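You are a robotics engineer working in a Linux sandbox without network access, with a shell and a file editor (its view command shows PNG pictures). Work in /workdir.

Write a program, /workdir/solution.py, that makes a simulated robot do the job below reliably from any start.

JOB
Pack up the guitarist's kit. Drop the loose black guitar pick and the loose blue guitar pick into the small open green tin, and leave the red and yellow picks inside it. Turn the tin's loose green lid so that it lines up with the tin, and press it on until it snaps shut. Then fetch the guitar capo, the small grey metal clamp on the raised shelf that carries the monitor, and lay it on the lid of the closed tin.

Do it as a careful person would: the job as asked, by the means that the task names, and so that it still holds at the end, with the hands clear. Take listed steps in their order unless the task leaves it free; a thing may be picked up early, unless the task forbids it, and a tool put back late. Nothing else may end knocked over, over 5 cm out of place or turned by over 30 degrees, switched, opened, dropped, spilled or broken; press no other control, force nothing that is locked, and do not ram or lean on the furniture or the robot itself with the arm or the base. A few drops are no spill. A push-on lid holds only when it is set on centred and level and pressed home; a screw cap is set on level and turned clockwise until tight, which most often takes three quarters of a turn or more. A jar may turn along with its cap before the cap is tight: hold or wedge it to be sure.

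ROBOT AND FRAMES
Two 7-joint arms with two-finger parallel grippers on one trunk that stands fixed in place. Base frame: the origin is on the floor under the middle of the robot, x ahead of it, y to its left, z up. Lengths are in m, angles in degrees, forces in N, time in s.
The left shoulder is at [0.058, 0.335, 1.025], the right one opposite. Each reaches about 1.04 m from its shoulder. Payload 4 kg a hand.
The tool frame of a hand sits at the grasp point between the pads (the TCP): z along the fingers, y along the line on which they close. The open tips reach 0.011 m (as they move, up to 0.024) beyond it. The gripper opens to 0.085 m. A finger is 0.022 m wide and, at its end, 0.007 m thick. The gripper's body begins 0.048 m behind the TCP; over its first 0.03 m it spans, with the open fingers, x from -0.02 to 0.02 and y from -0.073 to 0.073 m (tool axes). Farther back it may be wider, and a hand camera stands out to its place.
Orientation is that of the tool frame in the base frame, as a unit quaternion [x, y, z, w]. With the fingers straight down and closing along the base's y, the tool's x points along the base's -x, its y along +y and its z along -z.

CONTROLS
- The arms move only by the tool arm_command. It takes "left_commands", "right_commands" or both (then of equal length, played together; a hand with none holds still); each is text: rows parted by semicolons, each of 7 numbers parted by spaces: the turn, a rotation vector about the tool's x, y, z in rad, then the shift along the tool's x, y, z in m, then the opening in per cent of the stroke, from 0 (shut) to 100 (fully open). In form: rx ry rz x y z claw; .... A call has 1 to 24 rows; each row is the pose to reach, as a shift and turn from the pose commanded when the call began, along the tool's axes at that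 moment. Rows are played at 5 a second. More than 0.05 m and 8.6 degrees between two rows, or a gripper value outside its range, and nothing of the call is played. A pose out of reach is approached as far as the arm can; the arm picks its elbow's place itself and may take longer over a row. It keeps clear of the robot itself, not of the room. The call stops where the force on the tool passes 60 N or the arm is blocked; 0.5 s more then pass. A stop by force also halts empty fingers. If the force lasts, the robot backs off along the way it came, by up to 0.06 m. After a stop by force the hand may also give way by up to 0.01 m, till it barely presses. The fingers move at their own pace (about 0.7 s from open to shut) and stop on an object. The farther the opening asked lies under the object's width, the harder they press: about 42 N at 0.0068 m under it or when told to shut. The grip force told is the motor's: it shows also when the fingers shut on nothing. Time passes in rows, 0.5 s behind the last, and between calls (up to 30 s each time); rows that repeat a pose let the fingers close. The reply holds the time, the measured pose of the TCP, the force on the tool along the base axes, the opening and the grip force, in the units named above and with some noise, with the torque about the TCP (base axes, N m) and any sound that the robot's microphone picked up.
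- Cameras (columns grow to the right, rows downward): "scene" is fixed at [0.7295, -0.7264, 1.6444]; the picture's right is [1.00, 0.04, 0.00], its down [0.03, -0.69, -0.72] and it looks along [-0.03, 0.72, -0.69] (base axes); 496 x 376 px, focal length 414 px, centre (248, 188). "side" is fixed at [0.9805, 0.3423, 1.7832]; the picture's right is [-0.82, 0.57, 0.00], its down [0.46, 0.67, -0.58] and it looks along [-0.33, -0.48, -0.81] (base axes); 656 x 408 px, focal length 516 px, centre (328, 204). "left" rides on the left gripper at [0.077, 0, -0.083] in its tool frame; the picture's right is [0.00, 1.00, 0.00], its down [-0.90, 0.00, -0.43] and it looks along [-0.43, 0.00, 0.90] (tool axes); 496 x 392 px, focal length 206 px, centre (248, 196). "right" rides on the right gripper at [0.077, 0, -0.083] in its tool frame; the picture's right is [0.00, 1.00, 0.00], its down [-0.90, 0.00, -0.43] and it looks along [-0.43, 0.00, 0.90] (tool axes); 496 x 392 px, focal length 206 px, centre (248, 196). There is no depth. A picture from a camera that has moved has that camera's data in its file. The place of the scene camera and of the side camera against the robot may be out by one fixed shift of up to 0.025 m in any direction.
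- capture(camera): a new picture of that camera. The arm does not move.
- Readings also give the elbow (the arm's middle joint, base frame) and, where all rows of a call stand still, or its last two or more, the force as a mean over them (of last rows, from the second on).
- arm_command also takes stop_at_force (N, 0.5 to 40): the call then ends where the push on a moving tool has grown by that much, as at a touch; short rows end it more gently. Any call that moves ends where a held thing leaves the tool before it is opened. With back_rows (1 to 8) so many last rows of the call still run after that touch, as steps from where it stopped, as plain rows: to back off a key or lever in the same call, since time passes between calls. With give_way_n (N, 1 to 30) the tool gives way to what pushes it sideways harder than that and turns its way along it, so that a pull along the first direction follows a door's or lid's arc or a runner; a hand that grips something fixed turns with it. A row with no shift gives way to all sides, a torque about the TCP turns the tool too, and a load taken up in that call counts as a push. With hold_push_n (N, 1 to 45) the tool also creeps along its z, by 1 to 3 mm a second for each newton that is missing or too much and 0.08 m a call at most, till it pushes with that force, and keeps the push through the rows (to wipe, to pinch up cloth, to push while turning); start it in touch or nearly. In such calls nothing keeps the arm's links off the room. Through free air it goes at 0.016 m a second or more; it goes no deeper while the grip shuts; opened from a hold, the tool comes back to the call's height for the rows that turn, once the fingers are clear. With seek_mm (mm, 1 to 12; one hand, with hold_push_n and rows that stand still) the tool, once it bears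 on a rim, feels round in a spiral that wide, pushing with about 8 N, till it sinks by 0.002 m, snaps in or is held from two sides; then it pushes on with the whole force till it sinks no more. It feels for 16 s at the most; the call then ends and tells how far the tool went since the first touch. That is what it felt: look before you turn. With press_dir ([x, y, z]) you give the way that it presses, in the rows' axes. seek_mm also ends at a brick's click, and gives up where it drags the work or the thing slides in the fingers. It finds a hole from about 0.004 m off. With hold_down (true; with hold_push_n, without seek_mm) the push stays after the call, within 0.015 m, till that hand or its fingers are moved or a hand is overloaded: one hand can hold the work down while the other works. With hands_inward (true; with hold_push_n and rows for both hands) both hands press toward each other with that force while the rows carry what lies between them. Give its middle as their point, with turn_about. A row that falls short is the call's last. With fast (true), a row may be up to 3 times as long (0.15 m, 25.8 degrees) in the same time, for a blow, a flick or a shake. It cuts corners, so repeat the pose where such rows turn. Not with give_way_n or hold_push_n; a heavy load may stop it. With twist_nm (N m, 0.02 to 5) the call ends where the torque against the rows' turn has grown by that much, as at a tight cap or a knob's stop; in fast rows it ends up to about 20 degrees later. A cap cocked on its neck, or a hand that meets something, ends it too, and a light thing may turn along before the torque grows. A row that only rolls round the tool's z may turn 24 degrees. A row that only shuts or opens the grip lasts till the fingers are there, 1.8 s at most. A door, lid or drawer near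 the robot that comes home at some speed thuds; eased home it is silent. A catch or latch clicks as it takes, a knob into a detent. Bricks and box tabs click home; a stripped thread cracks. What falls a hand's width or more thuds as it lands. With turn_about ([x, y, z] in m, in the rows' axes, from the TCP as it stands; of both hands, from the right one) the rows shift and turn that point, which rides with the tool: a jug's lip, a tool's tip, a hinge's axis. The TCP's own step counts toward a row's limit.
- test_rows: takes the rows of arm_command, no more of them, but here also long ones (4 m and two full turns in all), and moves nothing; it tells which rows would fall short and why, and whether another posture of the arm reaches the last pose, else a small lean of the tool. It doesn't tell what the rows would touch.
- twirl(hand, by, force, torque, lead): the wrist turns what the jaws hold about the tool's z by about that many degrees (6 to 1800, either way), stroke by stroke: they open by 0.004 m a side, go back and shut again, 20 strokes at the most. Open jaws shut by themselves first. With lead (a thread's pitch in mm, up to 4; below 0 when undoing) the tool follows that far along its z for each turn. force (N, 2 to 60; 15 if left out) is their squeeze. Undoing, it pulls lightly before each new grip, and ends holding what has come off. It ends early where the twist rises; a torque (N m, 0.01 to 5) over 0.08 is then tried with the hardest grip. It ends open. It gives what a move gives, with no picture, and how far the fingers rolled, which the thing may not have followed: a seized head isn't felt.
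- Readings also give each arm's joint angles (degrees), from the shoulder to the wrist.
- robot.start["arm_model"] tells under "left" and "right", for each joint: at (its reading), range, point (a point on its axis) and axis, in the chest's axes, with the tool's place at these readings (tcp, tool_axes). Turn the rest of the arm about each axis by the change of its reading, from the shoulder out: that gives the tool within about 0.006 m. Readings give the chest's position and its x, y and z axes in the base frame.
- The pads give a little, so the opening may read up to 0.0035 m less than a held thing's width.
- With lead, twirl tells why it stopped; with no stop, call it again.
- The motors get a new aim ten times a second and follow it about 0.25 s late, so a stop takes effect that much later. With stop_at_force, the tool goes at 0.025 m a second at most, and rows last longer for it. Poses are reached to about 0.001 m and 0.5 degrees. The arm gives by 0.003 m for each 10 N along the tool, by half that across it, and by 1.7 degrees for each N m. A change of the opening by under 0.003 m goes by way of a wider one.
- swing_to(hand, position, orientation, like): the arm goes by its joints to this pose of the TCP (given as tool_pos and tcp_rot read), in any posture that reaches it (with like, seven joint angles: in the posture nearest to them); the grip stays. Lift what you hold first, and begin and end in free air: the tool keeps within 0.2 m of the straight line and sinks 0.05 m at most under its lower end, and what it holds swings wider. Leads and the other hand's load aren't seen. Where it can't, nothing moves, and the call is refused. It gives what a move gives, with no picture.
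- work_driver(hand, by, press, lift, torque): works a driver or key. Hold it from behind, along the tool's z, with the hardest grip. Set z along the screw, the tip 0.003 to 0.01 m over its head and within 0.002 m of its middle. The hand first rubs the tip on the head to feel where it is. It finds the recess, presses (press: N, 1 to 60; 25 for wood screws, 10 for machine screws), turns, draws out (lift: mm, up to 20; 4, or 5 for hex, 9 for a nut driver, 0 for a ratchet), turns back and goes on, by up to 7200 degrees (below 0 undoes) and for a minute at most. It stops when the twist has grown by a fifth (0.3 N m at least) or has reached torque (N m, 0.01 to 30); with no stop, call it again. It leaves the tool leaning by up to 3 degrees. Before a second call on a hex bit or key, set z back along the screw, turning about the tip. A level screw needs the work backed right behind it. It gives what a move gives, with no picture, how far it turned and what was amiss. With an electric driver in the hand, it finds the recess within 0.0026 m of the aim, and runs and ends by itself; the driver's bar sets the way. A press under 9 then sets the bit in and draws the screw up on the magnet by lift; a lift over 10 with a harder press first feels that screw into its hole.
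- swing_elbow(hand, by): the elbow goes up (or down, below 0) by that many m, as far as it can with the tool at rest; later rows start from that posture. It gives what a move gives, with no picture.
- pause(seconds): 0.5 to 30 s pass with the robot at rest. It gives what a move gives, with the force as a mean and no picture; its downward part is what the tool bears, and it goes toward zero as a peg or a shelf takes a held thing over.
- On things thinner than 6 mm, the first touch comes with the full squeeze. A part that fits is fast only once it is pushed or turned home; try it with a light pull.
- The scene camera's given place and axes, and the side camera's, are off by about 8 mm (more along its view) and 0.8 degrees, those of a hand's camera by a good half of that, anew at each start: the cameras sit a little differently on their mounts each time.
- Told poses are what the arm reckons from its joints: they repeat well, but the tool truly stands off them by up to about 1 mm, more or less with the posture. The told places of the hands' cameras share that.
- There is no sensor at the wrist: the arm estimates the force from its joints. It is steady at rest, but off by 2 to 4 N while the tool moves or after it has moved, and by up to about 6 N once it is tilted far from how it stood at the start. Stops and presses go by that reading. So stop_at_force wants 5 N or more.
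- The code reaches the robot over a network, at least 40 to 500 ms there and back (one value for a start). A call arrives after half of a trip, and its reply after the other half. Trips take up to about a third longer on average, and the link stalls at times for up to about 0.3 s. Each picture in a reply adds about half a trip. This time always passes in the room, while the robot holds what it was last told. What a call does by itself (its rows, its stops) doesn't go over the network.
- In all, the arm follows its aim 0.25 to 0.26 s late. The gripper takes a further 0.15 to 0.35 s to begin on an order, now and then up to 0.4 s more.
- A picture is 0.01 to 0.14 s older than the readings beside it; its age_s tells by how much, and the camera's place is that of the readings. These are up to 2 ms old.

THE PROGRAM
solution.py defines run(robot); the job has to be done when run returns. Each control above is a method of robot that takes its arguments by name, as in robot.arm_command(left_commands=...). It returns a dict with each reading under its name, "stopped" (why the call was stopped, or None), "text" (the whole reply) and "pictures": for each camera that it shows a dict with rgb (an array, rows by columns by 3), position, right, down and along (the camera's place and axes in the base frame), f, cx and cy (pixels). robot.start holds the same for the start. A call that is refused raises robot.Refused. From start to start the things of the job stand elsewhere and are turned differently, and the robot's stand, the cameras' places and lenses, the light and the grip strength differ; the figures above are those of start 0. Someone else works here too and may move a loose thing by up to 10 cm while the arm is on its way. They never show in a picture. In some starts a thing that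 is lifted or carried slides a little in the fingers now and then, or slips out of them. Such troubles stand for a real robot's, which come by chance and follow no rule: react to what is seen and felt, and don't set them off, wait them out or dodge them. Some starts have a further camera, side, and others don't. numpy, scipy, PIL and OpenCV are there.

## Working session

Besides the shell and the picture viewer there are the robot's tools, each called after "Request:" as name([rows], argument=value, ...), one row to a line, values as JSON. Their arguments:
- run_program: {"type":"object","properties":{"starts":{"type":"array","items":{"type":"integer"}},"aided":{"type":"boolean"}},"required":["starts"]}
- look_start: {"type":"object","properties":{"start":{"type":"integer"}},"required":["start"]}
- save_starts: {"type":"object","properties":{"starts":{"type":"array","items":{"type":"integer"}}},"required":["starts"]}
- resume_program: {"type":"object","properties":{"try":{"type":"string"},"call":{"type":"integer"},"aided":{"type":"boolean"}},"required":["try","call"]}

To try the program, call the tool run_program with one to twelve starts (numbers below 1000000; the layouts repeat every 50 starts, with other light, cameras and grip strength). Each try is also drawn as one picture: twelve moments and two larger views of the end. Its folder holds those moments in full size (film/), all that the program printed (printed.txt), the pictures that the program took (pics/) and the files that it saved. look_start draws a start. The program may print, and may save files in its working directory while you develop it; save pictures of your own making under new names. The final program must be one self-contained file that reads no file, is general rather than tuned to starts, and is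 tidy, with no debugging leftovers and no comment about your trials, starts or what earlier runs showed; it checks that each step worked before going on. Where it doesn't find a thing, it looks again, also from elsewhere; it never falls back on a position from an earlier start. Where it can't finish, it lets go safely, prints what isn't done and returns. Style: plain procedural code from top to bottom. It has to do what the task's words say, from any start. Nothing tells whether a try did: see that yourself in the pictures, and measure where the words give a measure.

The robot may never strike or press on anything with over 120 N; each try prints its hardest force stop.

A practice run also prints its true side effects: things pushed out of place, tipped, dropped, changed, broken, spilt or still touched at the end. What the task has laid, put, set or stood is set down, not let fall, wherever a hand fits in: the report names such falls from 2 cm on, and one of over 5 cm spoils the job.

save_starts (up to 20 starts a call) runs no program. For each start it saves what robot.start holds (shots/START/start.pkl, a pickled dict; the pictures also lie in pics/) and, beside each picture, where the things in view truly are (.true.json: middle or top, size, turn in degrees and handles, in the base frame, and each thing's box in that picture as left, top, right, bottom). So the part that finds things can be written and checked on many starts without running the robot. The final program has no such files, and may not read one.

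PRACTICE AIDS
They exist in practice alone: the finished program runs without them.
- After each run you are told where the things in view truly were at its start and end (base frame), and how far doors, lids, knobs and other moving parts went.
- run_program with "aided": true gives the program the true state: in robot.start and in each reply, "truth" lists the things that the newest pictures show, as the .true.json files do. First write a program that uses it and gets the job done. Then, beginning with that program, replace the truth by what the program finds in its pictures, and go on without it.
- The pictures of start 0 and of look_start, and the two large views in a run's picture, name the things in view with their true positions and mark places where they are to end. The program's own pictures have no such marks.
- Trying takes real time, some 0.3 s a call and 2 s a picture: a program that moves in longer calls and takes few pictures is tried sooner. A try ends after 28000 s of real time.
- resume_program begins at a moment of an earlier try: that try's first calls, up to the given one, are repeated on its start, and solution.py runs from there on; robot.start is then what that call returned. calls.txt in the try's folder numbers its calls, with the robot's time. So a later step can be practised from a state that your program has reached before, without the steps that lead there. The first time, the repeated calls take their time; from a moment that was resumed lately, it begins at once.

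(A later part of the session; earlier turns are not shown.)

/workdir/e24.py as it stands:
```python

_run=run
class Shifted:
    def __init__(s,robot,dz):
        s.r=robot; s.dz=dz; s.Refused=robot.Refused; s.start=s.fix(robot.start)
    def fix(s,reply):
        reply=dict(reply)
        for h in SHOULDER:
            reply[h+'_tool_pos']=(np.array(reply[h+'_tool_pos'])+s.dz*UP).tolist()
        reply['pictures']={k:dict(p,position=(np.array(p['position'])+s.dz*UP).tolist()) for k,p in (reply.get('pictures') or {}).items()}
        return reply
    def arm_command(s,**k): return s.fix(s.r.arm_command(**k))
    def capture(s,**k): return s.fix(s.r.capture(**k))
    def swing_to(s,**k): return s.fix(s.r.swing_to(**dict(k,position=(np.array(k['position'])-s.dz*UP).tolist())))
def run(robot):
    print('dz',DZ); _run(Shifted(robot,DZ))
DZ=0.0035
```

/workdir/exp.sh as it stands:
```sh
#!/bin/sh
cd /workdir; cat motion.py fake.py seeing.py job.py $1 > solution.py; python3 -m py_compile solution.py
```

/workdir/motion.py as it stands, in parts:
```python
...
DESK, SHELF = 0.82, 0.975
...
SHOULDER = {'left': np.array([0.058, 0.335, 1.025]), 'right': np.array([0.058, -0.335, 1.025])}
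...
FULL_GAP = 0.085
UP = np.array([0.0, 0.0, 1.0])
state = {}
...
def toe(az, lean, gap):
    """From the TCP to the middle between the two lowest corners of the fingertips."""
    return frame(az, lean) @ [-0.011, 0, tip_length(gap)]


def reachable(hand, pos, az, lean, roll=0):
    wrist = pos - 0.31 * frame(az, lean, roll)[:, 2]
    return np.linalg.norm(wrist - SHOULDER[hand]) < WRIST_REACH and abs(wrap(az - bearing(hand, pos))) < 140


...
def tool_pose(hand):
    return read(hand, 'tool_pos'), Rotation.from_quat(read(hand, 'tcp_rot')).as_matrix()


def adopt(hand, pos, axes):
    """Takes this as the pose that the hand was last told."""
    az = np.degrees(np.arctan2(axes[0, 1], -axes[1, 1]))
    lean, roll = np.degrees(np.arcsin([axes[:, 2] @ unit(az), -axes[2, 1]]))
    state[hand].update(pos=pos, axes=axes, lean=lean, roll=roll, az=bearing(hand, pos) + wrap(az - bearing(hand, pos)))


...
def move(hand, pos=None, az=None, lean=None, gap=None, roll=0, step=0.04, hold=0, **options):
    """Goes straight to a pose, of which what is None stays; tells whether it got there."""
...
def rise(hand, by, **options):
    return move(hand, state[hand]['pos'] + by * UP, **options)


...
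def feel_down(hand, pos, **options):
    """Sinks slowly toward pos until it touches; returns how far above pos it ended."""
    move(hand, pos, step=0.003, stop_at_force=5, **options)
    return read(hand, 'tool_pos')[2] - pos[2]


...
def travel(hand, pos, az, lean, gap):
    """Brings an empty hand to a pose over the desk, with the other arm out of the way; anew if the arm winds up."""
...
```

Request:
run_program(starts=[138,139,156,157,158], aided=true)

```text
start 138: the program crashed; ended at 15 s after 5 calls; force stops 0; side effects: none; picture: runs/074_start138/film.png
truly, at the start (base frame, m): guitar pick middle [0.646, -0.024, 0.821], turned 84.0 degrees; pick tin middle [0.809, -0.03, 0.83], turned -176.0 degrees; guitar pick middle [0.869, 0.281, 0.821], turned 162.0 degrees; guitar capo middle [0.988, -0.308, 0.987], turned -93.0 degrees; tin lid middle [0.63, 0.2, 0.824], turned -90.0 degrees
truly, at the end (base frame, m): guitar pick middle [0.646, -0.024, 0.821], turned 84.0 degrees; pick tin middle [0.809, -0.03, 0.83], turned -176.0 degrees; guitar pick middle [0.869, 0.281, 0.821], turned 162.0 degrees; guitar capo middle [0.988, -0.308, 0.987], turned -93.0 degrees; tin lid middle [0.63, 0.2, 0.824], turned -90.0 degrees; gel wrist rest middle [0.596, -0.609, 0.828]; instant print middle [0.825, 0.472, 0.981], turned -86.0 degrees; pop filter middle [0.378, -0.865, 1.02], turned to -0.0 degrees (shut 0.0, open -60.0); second shift key middle [0.728, -0.364, 0.827], slid to -0.0 (shut 0.0, open 0.002); second alt key middle [0.71, -0.309, 0.827], slid to -0.0 (shut 0.0, open 0.002); enter key middle [0.747, -0.369, 0.827], slid to -0.0 (shut 0.0, open 0.002); dot key middle [0.728, -0.311, 0.827], slid to -0.0 (shut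 0.0, open 0.002)
truly, parts that move: keypad zero key slides from 0 (shut) to 2 (open) mm: -0 at the start, -0 to -0 on the way, -0 at the end; keypad dot key slides from 0 (shut) to 2 (open) mm: -0 at the start, -0 to -0 on the way, -0 at the end; second ctrl key slides from 0 (shut) to 2 (open) mm: -0 at the start, -0 to -0 on the way, -0 at the end; pop filter turns from 0 (shut) to -60 (open) degrees: -0 at the start, -0 to -0 on the way, -0 at the end; keypad enter key slides from 0 (shut) to 2 (open) mm: -0 at the start, -0 to -0 on the way, -0 at the end; keypad one key slides from 0 (shut) to 2 (open) mm: -0 at the start, -0 to -0 on the way, -0 at the end; keypad two key slides from 0 (shut) to 2 (open) mm: -0 at the start, -0 to -0 on the way, -0 at the end; menu key slides from 0 (shut) to 2 (open) mm: -0 at the start, -0 to -0 on the way, -0 at the end
dz 0.0035
Traceback (most recent call last):
  File "solution.py", line 1484, in run
    print('dz',DZ); _run(Shifted(robot,DZ))
                    ~~~~^^^^^^^^^^^^^^^^^^^
  File "solution.py", line 1460, in run
    pack(todo)
    ~~~~^^^^^^
  File "solution.py", line 1440, in pack
    survey()
    ~~~~~~^^
  File "solution.py", line 770, in survey
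    own.append(snapshot(hand))
               ~~~~~~~~^^^^^^
  File "solution.py", line 726, in snapshot
    reply = state['robot'].capture(camera=hand)
  File "solution.py", line 1481, in capture
    def capture(s,**k): return s.fix(s.r.capture(**k))
                               ~~~~~^^^^^^^^^^^^^^^^^^
  File "solution.py", line 1477, in fix
    reply[h+'_tool_pos']=(np.array(reply[h+'_tool_pos'])+s.dz*UP).tolist()
                                   ~~~~~^^^^^^^^^^^^^^^
KeyError: 'left_tool_pos'

start 139: the program crashed; ended at 15 s after 5 calls; force stops 0; side effects: none; picture: runs/074_start139/film.png
truly, at the start (base frame, m): guitar pick middle [0.67, 0.067, 0.821], turned -158.0 degrees; pick tin middle [0.569, 0.003, 0.83], turned -33.0 degrees; guitar pick middle [0.873, 0.112, 0.821], turned 80.0 degrees; guitar capo middle [0.988, -0.308, 0.987], turned -93.0 degrees; tin lid middle [0.63, 0.2, 0.824], turned -90.0 degrees; guitar pick middle [0.561, -0.012, 0.825], turned 57.0 degrees; guitar pick middle [0.581, 0.018, 0.825], turned 57.0 degrees
truly, at the end (base frame, m): guitar pick middle [0.67, 0.067, 0.821], turned -158.0 degrees; pick tin middle [0.569, 0.003, 0.83], turned -33.0 degrees; guitar pick middle [0.873, 0.112, 0.821], turned 80.0 degrees; guitar capo middle [0.988, -0.308, 0.987], turned -93.0 degrees; tin lid middle [0.63, 0.2, 0.824], turned -90.0 degrees; guitar pick middle [0.581, 0.018, 0.825], turned 57.0 degrees; guitar pick middle [0.561, -0.012, 0.825], turned 57.0 degrees; gel wrist rest middle [0.596, -0.61, 0.828]; instant print middle [0.825, 0.472, 0.981], turned -86.0 degrees; keypad zero key middle [0.71, -0.472, 0.827], slid to -0.0 (shut 0.0, open 0.002); forward arrow key middle [0.71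, -0.44, 0.827], slid to -0.0 (shut 0.0, open 0.002); pop filter middle [0.378, -0.865, 1.02], turned to -0.0 degrees (shut 0.0, open -60.0); down arrow key middle [0.71, -0.421, 0.827], slid to -0.0 (shut 0.0, open 0.002); back arrow key middle [0.71, -0.403, 0.827], slid to -0.0 (shut 0.0, open 0.002); second ctrl key middle [0.71, -0.376, 0.827], slid to -0.0 (shut 0.0, open 0.002); keypad enter key middle [0.719, -0.517, 0.827], slid to -0.0 (shut 0.0, open 0.002)
truly, parts that move: forward arrow key slides from 0 (shut) to 2 (open) mm: -0 at the start, -0 to -0 on the way, -0 at the end; keypad zero key slides from 0 (shut) to 2 (open) mm: -0 at the start, -0 to -0 on the way, -0 at the end; down arrow key slides from 0 (shut) to 2 (open) mm: -0 at the start, -0 to -0 on the way, -0 at the end; back arrow key slides from 0 (shut) to 2 (open) mm: -0 at the start, -0 to -0 on the way, -0 at the end; second ctrl key slides from 0 (shut) to 2 (open) mm: -0 at the start, -0 to -0 on the way, -0 at the end; pop filter turns from 0 (shut) to -60 (open) degrees: -0 at the start, -0 to -0 on the way, -0 at the end; second fn key slides from 0 (shut) to 2 (open) mm: -0 at the start, -0 to -0 on the way, -0 at the end; keypad enter key slides from 0 (shut) to 2 (open) mm: -0 at the start, -0 to -0 on the way, -0 at the end
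dz 0.0035
Traceback (most recent call last):
  File "solution.py", line 1484, in run
    print('dz',DZ); _run(Shifted(robot,DZ))
                    ~~~~^^^^^^^^^^^^^^^^^^^
  File "solution.py", line 1460, in run
    pack(todo)
    ~~~~^^^^^^
  File "solution.py", line 1440, in pack
    survey()
    ~~~~~~^^
  File "solution.py", line 770, in survey
    own.append(snapshot(hand))
               ~~~~~~~~^^^^^^
  File "solution.py", line 726, in snapshot
    reply = state['robot'].capture(camera=hand)
  File "solution.py", line 1481, in capture
    def capture(s,**k): return s.fix(s.r.capture(**k))
                               ~~~~~^^^^^^^^^^^^^^^^^^
  File "solution.py", line 1477, in fix
    reply[h+'_tool_pos']=(np.array(reply[h+'_tool_pos'])+s.dz*UP).tolist()
                                   ~~~~~^^^^^^^^^^^^^^^
KeyError: 'left_tool_pos'

start 156: the program crashed; ended at 13 s after 5 calls; force stops 0; side effects: none; picture: runs/074_start156/film.png
truly, at the start (base frame, m): guitar pick middle [0.646, -0.012, 0.821], turned -169.0 degrees; pick tin middle [0.684, 0.073, 0.83], turned -24.0 degrees; guitar pick middle [0.756, 0.315, 0.821], turned -25.0 degrees; guitar capo middle [0.988, -0.308, 0.987], turned -93.0 degrees; tin lid middle [0.63, 0.2, 0.824], turned -90.0 degrees
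truly, at the end (base frame, m): guitar pick middle [0.646, -0.012, 0.821], turned -169.0 degrees; pick tin middle [0.684, 0.073, 0.83], turned -24.0 degrees; guitar pick middle [0.756, 0.315, 0.821], turned -25.0 degrees; guitar capo middle [0.988, -0.308, 0.987], turned -93.0 degrees; tin lid middle [0.63, 0.2, 0.824], turned -90.0 degrees; guitar pick middle [0.693, 0.089, 0.825], turned 66.0 degrees; guitar pick middle [0.679, 0.057, 0.825], turned 66.0 degrees; gel wrist rest middle [0.596, -0.61, 0.828]; instant print middle [0.825, 0.472, 0.981], turned -86.0 degrees; pop filter middle [0.378, -0.865, 1.02], turned to -0.0 degrees (shut 0.0, open -60.0); back arrow key middle [0.71, -0.403, 0.827], slid to -0.0 (shut 0.0, open 0.002); second ctrl key middle [0.71, -0.376, 0.827], slid to -0.0 (shut 0.0, open 0.002); second fn key middle [0.71, -0.353, 0.827], slid to -0.0 (shut 0.0, open 0.002); menu key middle [0.71, -0.332, 0.827], slid to -0.0 (shut 0.0, open 0.002); second shift key middle [0.728, -0.364, 0.827], slid to -0.0 (shut 0.0, open 0.002); second alt key middle [0.71, -0.309, 0.827], slid to -0.0 (shut 0.0, open 0.002)
truly, parts that move: keypad zero key slides from 0 (shut) to 2 (open) mm: -0 at the start, -0 to -0 on the way, -0 at the end; back arrow key slides from 0 (shut) to 2 (open) mm: -0 at the start, -0 to -0 on the way, -0 at the end; keypad dot key slides from 0 (shut) to 2 (open) mm: -0 at the start, -0 to -0 on the way, -0 at the end; second ctrl key slides from 0 (shut) to 2 (open) mm: -0 at the start, -0 to -0 on the way, -0 at the end; second fn key slides from 0 (shut) to 2 (open) mm: -0 at the start, -0 to -0 on the way, -0 at the end; pop filter turns from 0 (shut) to -60 (open) degrees: -0 at the start, -0 to -0 on the way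, -0 at the end; keypad enter key slides from 0 (shut) to 2 (open) mm: -0 at the start, -0 to -0 on the way, -0 at the end; menu key slides from 0 (shut) to 2 (open) mm: -0 at the start, -0 to -0 on the way, -0 at the end
dz 0.0035
Traceback (most recent call last):
  File "solution.py", line 1484, in run
    print('dz',DZ); _run(Shifted(robot,DZ))
                    ~~~~^^^^^^^^^^^^^^^^^^^
  File "solution.py", line 1460, in run
    pack(todo)
    ~~~~^^^^^^
  File "solution.py", line 1440, in pack
    survey()
    ~~~~~~^^
  File "solution.py", line 770, in survey
    own.append(snapshot(hand))
               ~~~~~~~~^^^^^^
  File "solution.py", line 726, in snapshot
    reply = state['robot'].capture(camera=hand)
  File "solution.py", line 1481, in capture
    def capture(s,**k): return s.fix(s.r.capture(**k))
                               ~~~~~^^^^^^^^^^^^^^^^^^
  File "solution.py", line 1477, in fix
    reply[h+'_tool_pos']=(np.array(reply[h+'_tool_pos'])+s.dz*UP).tolist()
                                   ~~~~~^^^^^^^^^^^^^^^
KeyError: 'left_tool_pos'

start 157: the program crashed; ended at 15 s after 5 calls; force stops 0; side effects: none; picture: runs/074_start157/film.png
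truly, at the start (base frame, m): guitar pick middle [0.763, 0.049, 0.821], turned -61.0 degrees; pick tin middle [0.663, 0.051, 0.83], turned 29.0 degrees; guitar pick middle [0.514, 0.121, 0.821], turned -16.0 degrees; guitar capo middle [0.988, -0.258, 0.987], turned -93.0 degrees; tin lid middle [0.63, 0.25, 0.824], turned -90.0 degrees; guitar pick middle [0.655, 0.068, 0.825], turned 119.0 degrees
truly, at the end (base frame, m): guitar pick middle [0.763, 0.049, 0.821], turned -61.0 degrees; pick tin middle [0.663, 0.051, 0.83], turned 29.0 degrees; guitar pick middle [0.514, 0.121, 0.821], turned -16.0 degrees; guitar capo middle [0.988, -0.258, 0.987], turned -93.0 degrees; tin lid middle [0.63, 0.25, 0.824], turned -90.0 degrees; guitar pick middle [0.655, 0.068, 0.825], turned 119.0 degrees; guitar pick middle [0.673, 0.037, 0.825], turned 119.0 degrees; gel wrist rest middle [0.596, -0.56, 0.828]; pop filter middle [0.378, -0.815, 1.02], turned to -0.0 degrees (shut 0.0, open -60.0); round cover cap middle [0.853, 0.224, 0.821], turned -90.0 degrees; instant print middle [0.825, 0.522, 0.981], turned -86.0 degrees; ctrl key middle [0.71, -0.078, 0.827], slid to -0.0 (shut 0.0, open 0.002); second shift key middle [0.728, -0.314, 0.827], slid to -0.0 (shut 0.0, open 0.002)
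truly, parts that move: pop filter turns from 0 (shut) to -60 (open) degrees: -0 at the start, -0 to -0 on the way, -0 at the end; keypad zero key slides from 0 (shut) to 2 (open) mm: -0 at the start, -0 to -0 on the way, -0 at the end; forward arrow key slides from 0 (shut) to 2 (open) mm: -0 at the start, -0 to -0 on the way, -0 at the end; down arrow key slides from 0 (shut) to 2 (open) mm: -0 at the start, -0 to -0 on the way, -0 at the end; keypad enter key slides from 0 (shut) to 2 (open) mm: -0 at the start, -0 to -0 on the way, -0 at the end; back arrow key slides from 0 (shut) to 2 (open) mm: -0 at the start, -0 to -0 on the way, -0 at the end; keypad one key slides from 0 (shut) to 2 (open) mm: -0 at the start, -0 to -0 on the way, -0 at the end; second ctrl key slides from 0 (shut) to 2 (open) mm: -0 at the start, -0 to -0 on the way, -0 at the end
dz 0.0035
Traceback (most recent call last):
  File "solution.py", line 1484, in run
    print('dz',DZ); _run(Shifted(robot,DZ))
                    ~~~~^^^^^^^^^^^^^^^^^^^
  File "solution.py", line 1460, in run
    pack(todo)
    ~~~~^^^^^^
  File "solution.py", line 1440, in pack
    survey()
    ~~~~~~^^
  File "solution.py", line 770, in survey
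    own.append(snapshot(hand))
               ~~~~~~~~^^^^^^
  File "solution.py", line 726, in snapshot
    reply = state['robot'].capture(camera=hand)
  File "solution.py", line 1481, in capture
    def capture(s,**k): return s.fix(s.r.capture(**k))
                               ~~~~~^^^^^^^^^^^^^^^^^^
  File "solution.py", line 1477, in fix
    reply[h+'_tool_pos']=(np.array(reply[h+'_tool_pos'])+s.dz*UP).tolist()
                                   ~~~~~^^^^^^^^^^^^^^^
KeyError: 'left_tool_pos'

start 158: the program crashed; ended at 13 s after 5 calls; force stops 0; side effects: none; picture: runs/074_start158/film.png
truly, at the start (base frame, m): guitar pick middle [0.548, -0.042, 0.821], turned 72.0 degrees; pick tin middle [0.698, 0.0, 0.83], turned 103.0 degrees; guitar pick middle [0.6, -0.051, 0.821], turned -59.0 degrees; guitar capo middle [0.988, -0.358, 0.987], turned -93.0 degrees; tin lid middle [0.63, 0.15, 0.824], turned -90.0 degrees
truly, at the end (base frame, m): guitar pick middle [0.548, -0.042, 0.821], turned 72.0 degrees; pick tin middle [0.698, 0.0, 0.83], turned 103.0 degrees; guitar pick middle [0.6, -0.051, 0.821], turned -59.0 degrees; guitar capo middle [0.988, -0.358, 0.987], turned -93.0 degrees; tin lid middle [0.63, 0.15, 0.824], turned -90.0 degrees; guitar pick middle [0.679, -0.003, 0.825], turned -167.0 degrees; guitar pick middle [0.714, 0.006, 0.825], turned -167.0 degrees; instant print middle [0.825, 0.422, 0.981], turned -86.0 degrees; gel wrist rest middle [0.596, -0.66, 0.828]; second ctrl key middle [0.71, -0.426, 0.827], slid to -0.0 (shut 0.0, open 0.002); second fn key middle [0.71, -0.403, 0.827], slid to -0.0 (shut 0.0, open 0.002); keypad zero key middle [0.71, -0.522, 0.827], slid to -0.0 (shut 0.0, open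 0.002); menu key middle [0.71, -0.382, 0.827], slid to -0.0 (shut 0.0, open 0.002); second alt key middle [0.71, -0.359, 0.827], slid to -0.0 (shut 0.0, open 0.002); second shift key middle [0.728, -0.414, 0.827], slid to -0.0 (shut 0.0, open 0.002); keypad enter key middle [0.719, -0.567, 0.827], slid to -0.0 (shut 0.0, open 0.002)
truly, parts that move: second ctrl key slides from 0 (shut) to 2 (open) mm: -0 at the start, -0 to -0 on the way, -0 at the end; second fn key slides from 0 (shut) to 2 (open) mm: -0 at the start, -0 to -0 on the way, -0 at the end; menu key slides from 0 (shut) to 2 (open) mm: -0 at the start, -0 to -0 on the way, -0 at the end; keypad zero key slides from 0 (shut) to 2 (open) mm: -0 at the start, -0 to -0 on the way, -0 at the end; second alt key slides from 0 (shut) to 2 (open) mm: -0 at the start, -0 to -0 on the way, -0 at the end; keypad dot key slides from 0 (shut) to 2 (open) mm: -0 at the start, -0 to -0 on the way, -0 at the end; second shift key slides from 0 (shut) to 2 (open) mm: -0 at the start, -0 to -0 on the way, -0 at the end; keypad one key slides from 0 (shut) to 2 (open) mm: -0 at the start, -0 to -0 on the way, -0 at the end
dz 0.0035
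Traceback (most recent call last):
  File "solution.py", line 1484, in run
    print('dz',DZ); _run(Shifted(robot,DZ))
                    ~~~~^^^^^^^^^^^^^^^^^^^
  File "solution.py", line 1460, in run
    pack(todo)
    ~~~~^^^^^^
  File "solution.py", line 1440, in pack
    survey()
    ~~~~~~^^
  File "solution.py", line 770, in survey
    own.append(snapshot(hand))
               ~~~~~~~~^^^^^^
  File "solution.py", line 726, in snapshot
    reply = state['robot'].capture(camera=hand)
  File "solution.py", line 1481, in capture
    def capture(s,**k): return s.fix(s.r.capture(**k))
                               ~~~~~^^^^^^^^^^^^^^^^^^
  File "solution.py", line 1477, in fix
    reply[h+'_tool_pos']=(np.array(reply[h+'_tool_pos'])+s.dz*UP).tolist()
                                   ~~~~~^^^^^^^^^^^^^^^
KeyError: 'left_tool_pos'
```

```bash
cd /workdir && sed -i "s/            reply\[h+'_tool_pos'\]=/            if h+'_tool_pos' in reply: reply[h+'_tool_pos']=/" e24.py && ./exp.sh e24.py
```

```text
(no output)
```

Request:
run_program(starts=[138,139,156,157,158], aided=true)

```text
start 138: the program ran to its end; ended at 468 s after 211 calls; force stops 0; side effects: none; picture: runs/075_start138/film.png
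truly, at the start (base frame, m): guitar pick middle [0.646, -0.024, 0.821], turned 84.0 degrees; pick tin middle [0.809, -0.03, 0.83], turned -176.0 degrees; guitar pick middle [0.869, 0.281, 0.821], turned 162.0 degrees; guitar capo middle [0.988, -0.308, 0.987], turned -93.0 degrees; tin lid middle [0.63, 0.2, 0.824], turned -90.0 degrees
truly, at the end (base frame, m): guitar pick middle [0.832, -0.043, 0.826], turned 39.0 degrees; pick tin middle [0.83, -0.049, 0.83], turned -160.0 degrees; guitar pick middle [0.833, -0.048, 0.827], turned 170.0 degrees; guitar capo middle [0.835, -0.048, 0.853], turned -70.0 degrees; tin lid middle [0.83, -0.049, 0.839], turned -161.0 degrees; gel wrist rest middle [0.596, -0.609, 0.828]; keypad zero key middle [0.71, -0.471, 0.827], slid to -0.0 (shut 0.0, open 0.002); forward arrow key middle [0.71, -0.439, 0.827], slid to -0.0 (shut 0.0, open 0.002); down arrow key middle [0.71, -0.421, 0.827], slid to -0.0 (shut 0.0, open 0.002); pop filter middle [0.378, -0.865, 1.02], turned to -0.0 degrees (shut 0.0, open -60.0); back arrow key middle [0.71, -0.403, 0.827], slid to -0.0 (shut 0.0, open 0.002); second ctrl key middle [0.71, -0.375, 0.827], slid to -0.0 (shut 0.0, open 0.002); second fn key middle [0.71, -0.353, 0.827], slid to -0.0 (shut 0.0, open 0.002); up arrow key middle [0.728, -0.421, 0.827], slid to -0.0 (shut 0.0, open 0.002); menu key middle [0.71, -0.332, 0.827], slid to -0.0 (shut 0.0, open 0.002); second shift key middle [0.728, -0.364, 0.827], slid to -0.0 (shut 0.0, open 0.002)
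truly, parts that move: keypad zero key slides from 0 (shut) to 2 (open) mm: -0 at the start, -0 to -0 on the way, -0 at the end; keypad dot key slides from 0 (shut) to 2 (open) mm: -0 at the start, -0 to -0 on the way, -0 at the end; second ctrl key slides from 0 (shut) to 2 (open) mm: -0 at the start, -0 to -0 on the way, -0 at the end; pop filter turns from 0 (shut) to -60 (open) degrees: -0 at the start, -0 to -0 on the way, -0 at the end; keypad enter key slides from 0 (shut) to 2 (open) mm: -0 at the start, -0 to -0 on the way, -0 at the end; keypad one key slides from 0 (shut) to 2 (open) mm: -0 at the start, -0 to -0 on the way, -0 at the end; keypad two key slides from 0 (shut) to 2 (open) mm: -0 at the start, -0 to -0 on the way, -0 at the end; menu key slides from 0 (shut) to 2 (open) mm: -0 at the start, -0 to -0 on the way, -0 at the end
dz 0.0035
Done.

start 139: the program ran to its end; ended at 650 s after 296 calls; force stops 0; side effects: none; picture: runs/075_start139/film.png
truly, at the start (base frame, m): guitar pick middle [0.67, 0.067, 0.821], turned -158.0 degrees; pick tin middle [0.569, 0.003, 0.83], turned -33.0 degrees; guitar pick middle [0.873, 0.112, 0.821], turned 80.0 degrees; guitar capo middle [0.988, -0.308, 0.987], turned -93.0 degrees; tin lid middle [0.63, 0.2, 0.824], turned -90.0 degrees; guitar pick middle [0.561, -0.012, 0.825], turned 57.0 degrees; guitar pick middle [0.581, 0.018, 0.825], turned 57.0 degrees
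truly, at the end (base frame, m): guitar pick middle [0.61, 0.019, 0.825], turned -147.0 degrees; pick tin middle [0.608, 0.019, 0.83], turned -34.0 degrees; guitar pick middle [0.617, 0.017, 0.826], turned 80.0 degrees; guitar capo middle [0.613, 0.025, 0.852], turned -69.0 degrees; tin lid middle [0.608, 0.019, 0.838], turned -33.0 degrees; gel wrist rest middle [0.596, -0.61, 0.828]; keypad zero key middle [0.71, -0.472, 0.827], slid to -0.0 (shut 0.0, open 0.002); forward arrow key middle [0.71, -0.44, 0.827], slid to -0.0 (shut 0.0, open 0.002); pop filter middle [0.378, -0.865, 1.02], turned to -0.0 degrees (shut 0.0, open -60.0); down arrow key middle [0.71, -0.421, 0.827], slid to -0.0 (shut 0.0, open 0.002); back arrow key middle [0.71, -0.403, 0.827], slid to -0.0 (shut 0.0, open 0.002); second ctrl key middle [0.71, -0.376, 0.827], slid to -0.0 (shut 0.0, open 0.002); keypad enter key middle [0.719, -0.517, 0.827], slid to -0.0 (shut 0.0, open 0.002); second fn key middle [0.71, -0.353, 0.827], slid to -0.0 (shut 0.0, open 0.002); up arrow key middle [0.728, -0.421, 0.827], slid to -0.0 (shut 0.0, open 0.002); menu key middle [0.71, -0.332, 0.827], slid to -0.0 (shut 0.0, open 0.002)
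truly, parts that move: forward arrow key slides from 0 (shut) to 2 (open) mm: -0 at the start, -0 to -0 on the way, -0 at the end; keypad zero key slides from 0 (shut) to 2 (open) mm: -0 at the start, -0 to -0 on the way, -0 at the end; down arrow key slides from 0 (shut) to 2 (open) mm: -0 at the start, -0 to -0 on the way, -0 at the end; back arrow key slides from 0 (shut) to 2 (open) mm: -0 at the start, -0 to -0 on the way, -0 at the end; second ctrl key slides from 0 (shut) to 2 (open) mm: -0 at the start, -0 to -0 on the way, -0 at the end; pop filter turns from 0 (shut) to -60 (open) degrees: -0 at the start, -0 to -0 on the way, -0 at the end; second fn key slides from 0 (shut) to 2 (open) mm: -0 at the start, -0 to -0 on the way, -0 at the end; keypad enter key slides from 0 (shut) to 2 (open) mm: -0 at the start, -0 to -0 on the way, -0 at the end
dz 0.0035
Done.

start 156: the program ran to its end; ended at 378 s after 211 calls; force stops 0; side effects: none; picture: runs/075_start156/film.png
truly, at the start (base frame, m): guitar pick middle [0.646, -0.012, 0.821], turned -169.0 degrees; pick tin middle [0.684, 0.073, 0.83], turned -24.0 degrees; guitar pick middle [0.756, 0.315, 0.821], turned -25.0 degrees; guitar capo middle [0.988, -0.308, 0.987], turned -93.0 degrees; tin lid middle [0.63, 0.2, 0.824], turned -90.0 degrees
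truly, at the end (base frame, m): guitar pick middle [0.696, 0.076, 0.826], turned 156.0 degrees; pick tin middle [0.696, 0.076, 0.83], turned -24.0 degrees; guitar pick middle [0.693, 0.078, 0.827], turned -91.0 degrees; guitar capo middle [0.704, 0.083, 0.853], turned -70.0 degrees; tin lid middle [0.696, 0.076, 0.839], turned -24.0 degrees; gel wrist rest middle [0.596, -0.61, 0.828]; pop filter middle [0.378, -0.865, 1.02], turned to -0.0 degrees (shut 0.0, open -60.0); back arrow key middle [0.71, -0.403, 0.827], slid to -0.0 (shut 0.0, open 0.002); second ctrl key middle [0.71, -0.376, 0.827], slid to -0.0 (shut 0.0, open 0.002); second fn key middle [0.71, -0.353, 0.827], slid to -0.0 (shut 0.0, open 0.002); menu key middle [0.71, -0.332, 0.827], slid to -0.0 (shut 0.0, open 0.002); second shift key middle [0.728, -0.364, 0.827], slid to -0.0 (shut 0.0, open 0.002); second alt key middle [0.71, -0.309, 0.827], slid to -0.0 (shut 0.0, open 0.002); instant print middle [0.825, 0.472, 0.981], turned -86.0 degrees; slash key middle [0.728, -0.33, 0.827], slid to -0.0 (shut 0.0, open 0.002); enter key middle [0.746, -0.369, 0.827], slid to -0.0 (shut 0.0, open 0.002)
truly, parts that move: keypad zero key slides from 0 (shut) to 2 (open) mm: -0 at the start, -0 to -0 on the way, -0 at the end; back arrow key slides from 0 (shut) to 2 (open) mm: -0 at the start, -0 to -0 on the way, -0 at the end; keypad dot key slides from 0 (shut) to 2 (open) mm: -0 at the start, -0 to -0 on the way, -0 at the end; second ctrl key slides from 0 (shut) to 2 (open) mm: -0 at the start, -0 to -0 on the way, -0 at the end; second fn key slides from 0 (shut) to 2 (open) mm: -0 at the start, -0 to -0 on the way, -0 at the end; pop filter turns from 0 (shut) to -60 (open) degrees: -0 at the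 start, -0 to -0 on the way, -0 at the end; keypad enter key slides from 0 (shut) to 2 (open) mm: -0 at the start, -0 to -0 on the way, -0 at the end; menu key slides from 0 (shut) to 2 (open) mm: -0 at the start, -0 to -0 on the way, -0 at the end
dz 0.0035
Done.

start 157: the program ran to its end; ended at 211 s after 91 calls; force stops 0; side effects: none; picture: runs/075_start157/film.png
truly, at the start (base frame, m): guitar pick middle [0.763, 0.049, 0.821], turned -61.0 degrees; pick tin middle [0.663, 0.051, 0.83], turned 29.0 degrees; guitar pick middle [0.514, 0.121, 0.821], turned -16.0 degrees; guitar capo middle [0.988, -0.258, 0.987], turned -93.0 degrees; tin lid middle [0.63, 0.25, 0.824], turned -90.0 degrees; guitar pick middle [0.655, 0.068, 0.825], turned 119.0 degrees
truly, at the end (base frame, m): guitar pick middle [0.675, 0.054, 0.826], turned -23.0 degrees; pick tin middle [0.674, 0.056, 0.83], turned 31.0 degrees; guitar pick middle [0.675, 0.055, 0.827], turned -24.0 degrees; guitar capo middle [0.678, 0.061, 0.853], turned -59.0 degrees; tin lid middle [0.674, 0.055, 0.839], turned -149.0 degrees; gel wrist rest middle [0.596, -0.56, 0.828]; pop filter middle [0.378, -0.815, 1.02], turned to -0.0 degrees (shut 0.0, open -60.0); instant print middle [0.825, 0.522, 0.981], turned -86.0 degrees
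truly, parts that move: pop filter turns from 0 (shut) to -60 (open) degrees: -0 at the start, -0 to -0 on the way, -0 at the end; keypad zero key slides from 0 (shut) to 2 (open) mm: -0 at the start, -0 to -0 on the way, -0 at the end; forward arrow key slides from 0 (shut) to 2 (open) mm: -0 at the start, -0 to -0 on the way, -0 at the end; down arrow key slides from 0 (shut) to 2 (open) mm: -0 at the start, -0 to -0 on the way, -0 at the end; keypad enter key slides from 0 (shut) to 2 (open) mm: -0 at the start, -0 to -0 on the way, -0 at the end; back arrow key slides from 0 (shut) to 2 (open) mm: -0 at the start, -0 to -0 on the way, -0 at the end; keypad one key slides from 0 (shut) to 2 (open) mm: -0 at the start, -0 to -0 on the way, -0 at the end; second ctrl key slides from 0 (shut) to 2 (open) mm: -0 at the start, -0 to -0 on the way, -0 at the end
dz 0.0035
Done.

start 158: the program ran to its end; ended at 229 s after 119 calls; force stops 0; side effects: none; picture: runs/075_start158/film.png
truly, at the start (base frame, m): guitar pick middle [0.548, -0.042, 0.821], turned 72.0 degrees; pick tin middle [0.698, 0.0, 0.83], turned 103.0 degrees; guitar pick middle [0.6, -0.051, 0.821], turned -59.0 degrees; guitar capo middle [0.988, -0.358, 0.987], turned -93.0 degrees; tin lid middle [0.63, 0.15, 0.824], turned -90.0 degrees
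truly, at the end (base frame, m): guitar pick middle [0.704, -0.019, 0.825], turned 22.0 degrees; pick tin middle [0.711, -0.019, 0.83], turned 113.0 degrees; guitar pick middle [0.713, -0.018, 0.826], turned -30.0 degrees; guitar capo middle [0.714, -0.014, 0.852], turned -49.0 degrees; tin lid middle [0.711, -0.019, 0.838], turned -67.0 degrees; gel wrist rest middle [0.596, -0.66, 0.828]; second ctrl key middle [0.71, -0.426, 0.827], slid to -0.0 (shut 0.0, open 0.002); second fn key middle [0.71, -0.403, 0.827], slid to -0.0 (shut 0.0, open 0.002); keypad zero key middle [0.71, -0.522, 0.827], slid to -0.0 (shut 0.0, open 0.002); menu key middle [0.71, -0.382, 0.827], slid to -0.0 (shut 0.0, open 0.002); second alt key middle [0.71, -0.359, 0.827], slid to -0.0 (shut 0.0, open 0.002); second shift key middle [0.728, -0.414, 0.827], slid to -0.0 (shut 0.0, open 0.002); keypad enter key middle [0.719, -0.567, 0.827], slid to -0.0 (shut 0.0, open 0.002); slash key middle [0.728, -0.38, 0.827], slid to -0.0 (shut 0.0, open 0.002); dot key middle [0.728, -0.361, 0.827], slid to -0.0 (shut 0.0, open 0.002); comma key middle [0.728, -0.343, 0.827], slid to -0.0 (shut 0.0, open 0.002)
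truly, parts that move: second ctrl key slides from 0 (shut) to 2 (open) mm: -0 at the start, -0 to -0 on the way, -0 at the end; second fn key slides from 0 (shut) to 2 (open) mm: -0 at the start, -0 to -0 on the way, -0 at the end; menu key slides from 0 (shut) to 2 (open) mm: -0 at the start, -0 to -0 on the way, -0 at the end; keypad zero key slides from 0 (shut) to 2 (open) mm: -0 at the start, -0 to -0 on the way, -0 at the end; second alt key slides from 0 (shut) to 2 (open) mm: -0 at the start, -0 to -0 on the way, -0 at the end; keypad dot key slides from 0 (shut) to 2 (open) mm: -0 at the start, -0 to -0 on the way, -0 at the end; second shift key slides from 0 (shut) to 2 (open) mm: -0 at the start, -0 to -0 on the way, -0 at the end; keypad one key slides from 0 (shut) to 2 (open) mm: -0 at the start, -0 to -0 on the way, -0 at the end
dz 0.0035
Done.
```

```bash
cd /workdir && ./sm.py '075*'; cat tr.sh; awk '/^LID/,/SEARCH capo/' runs/075_start139/trace.txt | ./tr.sh | cut -c1-170 | head -90
```

```text
075_start138 t=468 looks 39 pbla+ c+ pblu- pblu+ c+ L0 N L snap- S:lid L S:lid L snap- S:lid L S:lid L S:lid L snap+ S:capo C laid+ | Done.
075_start139 t=645 looks 51 pbla+ c+ pblu+ c+ L S:lid L snap- S:lid L S:lid L snap- S:lid L S:lid L snap- S:lid L S:lid L S:lid L snap- S:lid L S:lid L snap+ S:capo C laid+ | Done.
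075_start156 t=374 looks 39 pbla- pbla- pbla- pbla- pbla+ c+ pblu- pblu- pblu- pblu- pblu+ c+ L snap- S:lid L S:lid L snap+ S:closed S:capo C laid+ | Done.
075_start157 t=210 looks 20 pbla+ c+ pblu+ c+ L snap+ S:capo C laid+ | Done.
075_start158 t=225 looks 25 pbla+ c- pbla+ c+ pblu- pblu+ c+ L snap+ S:capo C laid+ | Done.
#!/bin/sh
sed 's/np.float64//g; s/{.stop_at_force.: \([0-9]*\)}/s\1/; s/; the commanded pose is now the measured one//; s/err \[[^]]*\]//; s/stopped in row/row/' | cut -c1-${1:-170}
LID ('left', (0.0), (56.25), 12)
  l t=119 [0.5698 0.0009 0.89  ] 56 12  F [-0.8, 0.5, -0.5] g 0.0851 0.0    J [62, 57, 56, 63, -34, 76, -72]
  l t=121 [0.5698 0.0009 0.8719] 56 12  F [-0.4, -0.9, -0.5] g 0.0851 0.1    J [62, 58, 56, 65, -34, 74, -72]
LOOK 12 left inspect
   saw tin [ 0.5703 -0.0001  0.84   56.25  ] off [-0.7 -1.1] z 0.0 turn -0.8 tilt 0
  l t=123 [0.5698 0.0009 0.89  ] 56 12  F [1.8, -1.8, -0.3] g 0.0848 0.0    J [62, 57, 56, 63, -33, 76, -72]
  l t=125 [0.6276 0.2041 0.89  ] 0 12  F [-0.2, -0.9, -1.3] g 0.0851 0.0    J [36, 41, 38, 86, -29, 50, 9]
  l t=127 [0.6276 0.2041 0.8749] 0 12  F [-0.2, -1.6, -0.4] g 0.0851 0.0    J [36, 42, 37, 88, -30, 48, 9]
LOOK 13 left inspect
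   saw lid [ 0.6291  0.1994  0.828  -0.3125] off [-0.9 -0.6] z 1.0 turn -0.3 tilt 0
  l t=130 [0.6293 0.2009 0.8549] -0 12  F [0.4, -0.2, -0.2] g 0.0781 0.1   s8 J [35, 44, 36, 88, -31, 46, 10]
  l t=132 [0.6293 0.2009 0.8399] -0 12  F [1.3, 0.6, -0.8] g 0.0781 0.0   s5 J [34, 45, 34, 89, -32, 44, 11]
  l t=134 [0.6293 0.2009 0.8399] -0 12  F [0.1, 1.4, 2.0] g 0.0661 29.5    J [35, 45, 35, 89, -32, 44, 11]
  l t=136 [0.6293 0.2009 0.8739] -0 12  F [1.3, -1.2, -1.1] g 0.0661 30.3    J [35, 42, 36, 87, -29, 48, 9]
  l t=138 [ 0.5634 -0.1006  0.8739] 68 12  F [0.6, -1.7, 0.2] g 0.0549 0.1 row 8 (left hand): the held thing left the tool   J [57, 52, 50, 74, -32, 62, -42]
  l t=140 [0.597  0.0511 0.8742] 33 12  F [0.7, 0.7, -0.7] g 0.0708 0.0    J [57, 52, 50, 74, -32, 62, -42]
  l t=141 [0.597  0.0511 0.89  ] 33 12  F [0.9, 0.4, 0.0] g 0.0708 0.1    J [57, 51, 51, 73, -31, 64, -43]
SEARCH lid
  l t=144 [0.52  0.12  0.955] -30 20  F [-0.1, -1.3, 0.1] g 0.0851 0.0    J [46, 21, 31, 106, -23, 38, 28]
LOOK 14 left lookouts
   saw tin [ 0.5681 -0.0008  0.84   56.25  ] off [-2.9 -1.8] z 0.0 turn -0.8 tilt 0
   saw lid [0.6211 0.1579 0.828  9.5312] off [ 0.1 -0.1] z 1.0 turn -0.5 tilt 0
LID ('right', (9.53125), (56.25), 12)
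  l t=149 [0.4  0.46 1.1 ] 0 15  F [0.6, 0.3, -0.5] g 0.0848 0.1    J [34, -7, 54, 103, 1, 67, 21]
UNWIND left None [ -4.9  -3.7  20.4 102.6  -5.4  67.   26.7]
  r t=158 [ 0.5677 -0.0014  0.89  ] 56 12  F [0.2, 1.4, 0.3] g 0.0851 0.1    J [17, 43, -24, 78, 15, 51, 15]
  r t=160 [ 0.5677 -0.0014  0.8719] 56 12  F [-0.4, -0.2, -0.2] g 0.0851 0.1    J [17, 44, -23, 79, 15, 48, 14]
LOOK 15 right inspect
   saw tin [ 0.5711  0.0018  0.84   56.875 ] off [0.1 0.8] z 0.0 turn -0.1 tilt 0
  r t=162 [ 0.5677 -0.0014  0.89  ] 56 12  F [-0.5, -2.0, 0.1] g 0.0851 0.1    J [17, 43, -24, 78, 14, 51, 15]
  r t=164 [0.6203 0.1578 0.89  ] 10 12  F [1.8, 0.7, 0.5] g 0.0851 0.0    J [42, 64, -6, 30, 12, 76, -37]
  r t=166 [0.6203 0.1578 0.8749] 10 12  F [1.4, -0.1, 0.7] g 0.0851 0.0    J [42, 64, -6, 33, 12, 74, -37]
LOOK 16 right inspect
   saw lid [ 0.621   0.1583  0.828  10.3125] off [-0.   0.3] z 1.0 turn 0.3 tilt 0
  r t=168 [0.6188 0.1582 0.8549] 10 12  F [1.6, 0.5, -0.9] g 0.0784 0.1   s8 J [42, 64, -6, 36, 13, 70, -37]
  r t=171 [0.6188 0.1582 0.8399] 10 12  F [0.7, -0.2, 1.4] g 0.0784 0.2   s5 J [42, 65, -6, 37, 13, 68, -37]
  r t=173 [0.6188 0.1582 0.8399] 10 12  F [0.3, 0.5, 4.0] g 0.0661 29.0    J [42, 65, -6, 37, 13, 68, -37]
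  r t=174 [0.6188 0.1582 0.8739] 10 12  F [1.0, 1.0, -0.4] g 0.0661 29.4    J [42, 64, -6, 34, 12, 73, -36]
  r t=178 [ 0.5652 -0.0987  0.8739] 69 12  F [2.9, 1.7, 1.9] g 0.0661 28.7    J [1, 42, -31, 87, 16, 48, 35]
LOOK 17 right bring_lid
   saw lid [ 0.5682 -0.0973  0.857  68.3125] off [1.2 1.7] z 2.0 turn -0.7 tilt 3
  r t=181 [ 0.561  -0.0004  0.8749] 57 12  F [0.6, -1.4, -0.6] g 0.0661 28.6    J [16, 44, -25, 81, 17, 48, 13]
  r t=185 [0.5741 0.0024 0.8607] 57 12  F [1.0, -0.4, -0.7] g 0.0661 29.2 TOUCH  s9 J [18, 44, -24, 81, 18, 44, 13]
  r t=186 [0.5749 0.0026 0.8569] 57 14  F [0.6, 0.1, -0.7] g 0.0661 28.3 TOUCH  s5 J [17, 45, -24, 81, 18, 46, 13]
  r t=188 [0.574  0.0031 0.8685] 57 13  F [1.4, 0.1, -0.5] g 0.0781 0.1    J [16, 45, -26, 80, 16, 46, 15]
  r t=190 [0.574  0.0031 0.8985] 57 13  F [-0.9, 0.1, -0.1] g 0.0781 0.1    J [15, 43, -26, 78, 15, 50, 16]
  r t=192 [0.574  0.0031 0.8985] 57 13  F [-0.9, 0.5, 0.0] g 0.0 23.9    J [15, 43, -26, 78, 15, 50, 16]
  r t=194 [0.5788 0.0081 0.88  ] 57 13  F [0.6, -0.9, 0.2] g 0.0 24.4   s8 J [16, 45, -26, 77, 16, 49, 15]
  r t=196 [0.5788 0.0081 0.866 ] 57 13  F [1.4, -0.9, 0.4] g 0.0 24.2 TOUCH  s5 J [16, 46, -26, 77, 16, 49, 15]
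  r t=198 [0.5797 0.0077 0.8771] 57 14  F [-2.8, -3.7, 24.5] g 0.0 20.1   {'hold_push_n': 25} J [17, 45, -25, 78, 17, 47, 15]
  r t=201 [0.5807 0.0097 0.8757] 57 14  F [-5.8, -3.7, 38.8] g 0.0 19.6   {'hold_push_n': 38} J [16, 46, -25, 78, 16, 47, 15]
  r t=202 [0.5828 0.0115 0.9254] 57 15  F [-1.1, 0.5, -0.8] g 0.0 23.9    J [16, 44, -26, 76, 15, 51, 16]
ASTRAY
SNAP False
SEARCH lid
  r t=205 [ 0.47  -0.03   0.955] 0 25  F [-0.2, 2.0, 1.3] g 0.0851 0.0    J [57, 22, 14, 105, 20, 38, -60]
LOOK 18 right lookouts
   saw lid [ 0.5769  0.0023  0.848  58.875 ] off [1.9 0.3] z -6.0 turn 1.9 tilt 8
LID ('right', (58.875), (56.875), 12)
  r t=211 [0.5765 0.0016 0.8949] 59 12  F [-0.4, 1.1, -0.6] g 0.0851 0.1    J [19, 43, -19, 76, 9, 52, 21]
LOOK 19 right inspect
   saw lid [ 0.5756  0.0036  0.848  57.75  ] off [0.6 1.6] z -6.0 turn 0.8 tilt 8
  r t=216 [0.5752 0.0034 0.8749] 58 12  F [1.1, 0.0, 1.2] g 0.0851 0.0   s8 J [20, 44, -18, 77, 10, 49, 20]
  r t=219 [0.5752 0.0034 0.8599] 58 12  F [-0.2, 0.5, 1.3] g 0.0851 0.0   s5 J [20, 45, -18, 78, 10, 47, 20]
  r t=221 [0.5752 0.0034 0.8599] 58 12  F [-0.2, 0.3, 3.7] g 0.0664 29.0    J [20, 45, -18, 78, 10, 47, 20]
  r t=222 [0.5752 0.0034 0.8739] 58 12  F [1.8, -1.0, 0.9] g 0.0664 29.0    J [20, 44, -18, 77, 10, 49, 20]
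  r t=225 [ 0.63   -0.11    0.8739] 58 12  F [3.1, 0.5, 0.5] g 0.0664 28.7    J [6, 45, -20, 76, 9, 51, 33]
  r t=228 [ 0.63 -0.11  0.82] 58 12  F [1.8, 1.3, 0.7] g 0.0664 29.3 TOUCH  s5 J [6, 47, -20, 78, 9, 48, 33]
  r t=230 [ 0.6296 -0.11    0.8464] 58 12  F [1.9, 1.2, 0.6] g 0.0829 0.0    J [6, 47, -20, 78, 9, 48, 33]
  r t=231 [ 0.6296 -0.11    0.89  ] 58 12  F [-1.2, 0.2, 0.3] g 0.0829 0.1    J [6, 44, -20, 75, 8, 53, 33]
SEARCH lid
  r t=233 [ 0.52  -0.18   0.955] 25 30  F [0.7, -0.5, 0.2] g 0.0829 0.0    J [1, 15, -16, 119, -2, 18, 11]
LOOK 20 right lookouts
   saw tin [ 0.5815  0.0097  0.84   55.3125] off [3.5 4.7] z 0.0 turn 0.3 tilt 0
   saw lid [ 0.6346 -0.1081  0.828  56.875 ] off [4.6 2.9] z 1.0 turn -0.1 tilt 0
LID ('right', (56.875), (55.3125), 12)
  r t=236 [0.5811 0.0091 0.89  ] 55 12  F [1.4, 0.5, 0.1] g 0.0829 0.1    J [22, 44, -17, 74, 10, 52, 17]
  r t=238 [0.5811 0.0091 0.8719] 55 12  F [-0.3, 0.7, 1.2] g 0.0829 0.1    J [22, 45, -17, 76, 10, 50, 17]
LOOK 21 right inspect
   saw tin [ 0.5783  0.0047  0.84   55.1562] off [ 0.3 -0.3] z 0.0 turn 0.2 tilt 0
  r t=240 [0.5811 0.0091 0.89  ] 55 12  F [-0.6, -0.8, -0.9] g 0.0829 0.1    J [21, 44, -17, 75, 9, 52, 17]
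  r t=242 [ 0.6341 -0.1088  0.89  ] 57 12  F [0.0, 0.8, 0.7] g 0.0829 0.1    J [6, 44, -20, 75, 8, 53, 33]
  r t=243 [ 0.6341 -0.1088  0.8749] 57 12  F [-0.2, -0.7, 0.6] g 0.0829 0.0    J [7, 45, -20, 76, 9, 51, 33]
LOOK 22 right inspect
   saw tin [ 0.5778  0.0098  0.84   55.9375] off [-0.2  4.8] z 0.0 turn 0.9 tilt 0
   saw lid [ 0.6307 -0.1099  0.828  57.1875] off [0.7 1.1] z 1.0 turn 0.2 tilt 0
  r t=246 [ 0.6309 -0.1102  0.8549] 57 12  F [0.7, -0.1, 1.8] g 0.0781 0.1   s8 J [7, 46, -19, 78, 9, 48, 32]
  r t=248 [ 0.6309 -0.1102  0.8399] 57 12  F [1.3, -0.2, 2.3] g 0.0781 0.3   s5 J [7, 48, -19, 78, 9, 46, 32]
  r t=250 [ 0.6309 -0.1102  0.8399] 57 12  F [-0.2, -0.7, 7.3] g 0.0661 30.0    J [7, 47, -19, 78, 9, 47, 32]
  r t=252 [ 0.6309 -0.1102  0.8739] 57 12  F [2.4, -0.2, -0.3] g 0.0661 29.5    J [6, 45, -20, 77, 9, 50, 33]
```

```bash
cd /workdir && cat > e23.py <<'E'
def run(robot):
    state.update(robot=robot, reply=robot.start, places={}, keyboard=[], loose=['black', 'blue'],
                 cover='lid', lid_handled=False, snapped=False, turned=0, no_capo=[])
    for hand in SHOULDER:
        state[hand] = {'gap': FULL_GAP, 'parked': False}
        adopt(hand, *tool_pose(hand))
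    for h in ('left','right'):
      out=[]
      for x,y,az,lean in ((0.63,0.2,0,12),(0.56,0.0,-40,12),(0.56,0.0,50,12),(0.66,0.0,0,22),(0.74,0.18,30,32),(0.82,0.16,0,49),(0.85,0.3,0,35)):
        gap=FULL_GAP if (x,y)==(0.63,0.2) else 0.05
        z=DESK-toe(az,lean,gap)[2]; p=np.array([x,y,z])
        if not reachable(h,p+0.03*UP,az,lean): out.append(None); continue
        travel(h,p+0.03*UP,az,lean,gap)
        move(h,p+0.012*UP,stop_at_force=8)
        out.append(float(round(feel_down(h,p-0.009*UP)*1000-9.2,1)))
        rise(h,0.03)
      print(h,out)
E
./exp.sh e23.py
```

```text
(no output)
```

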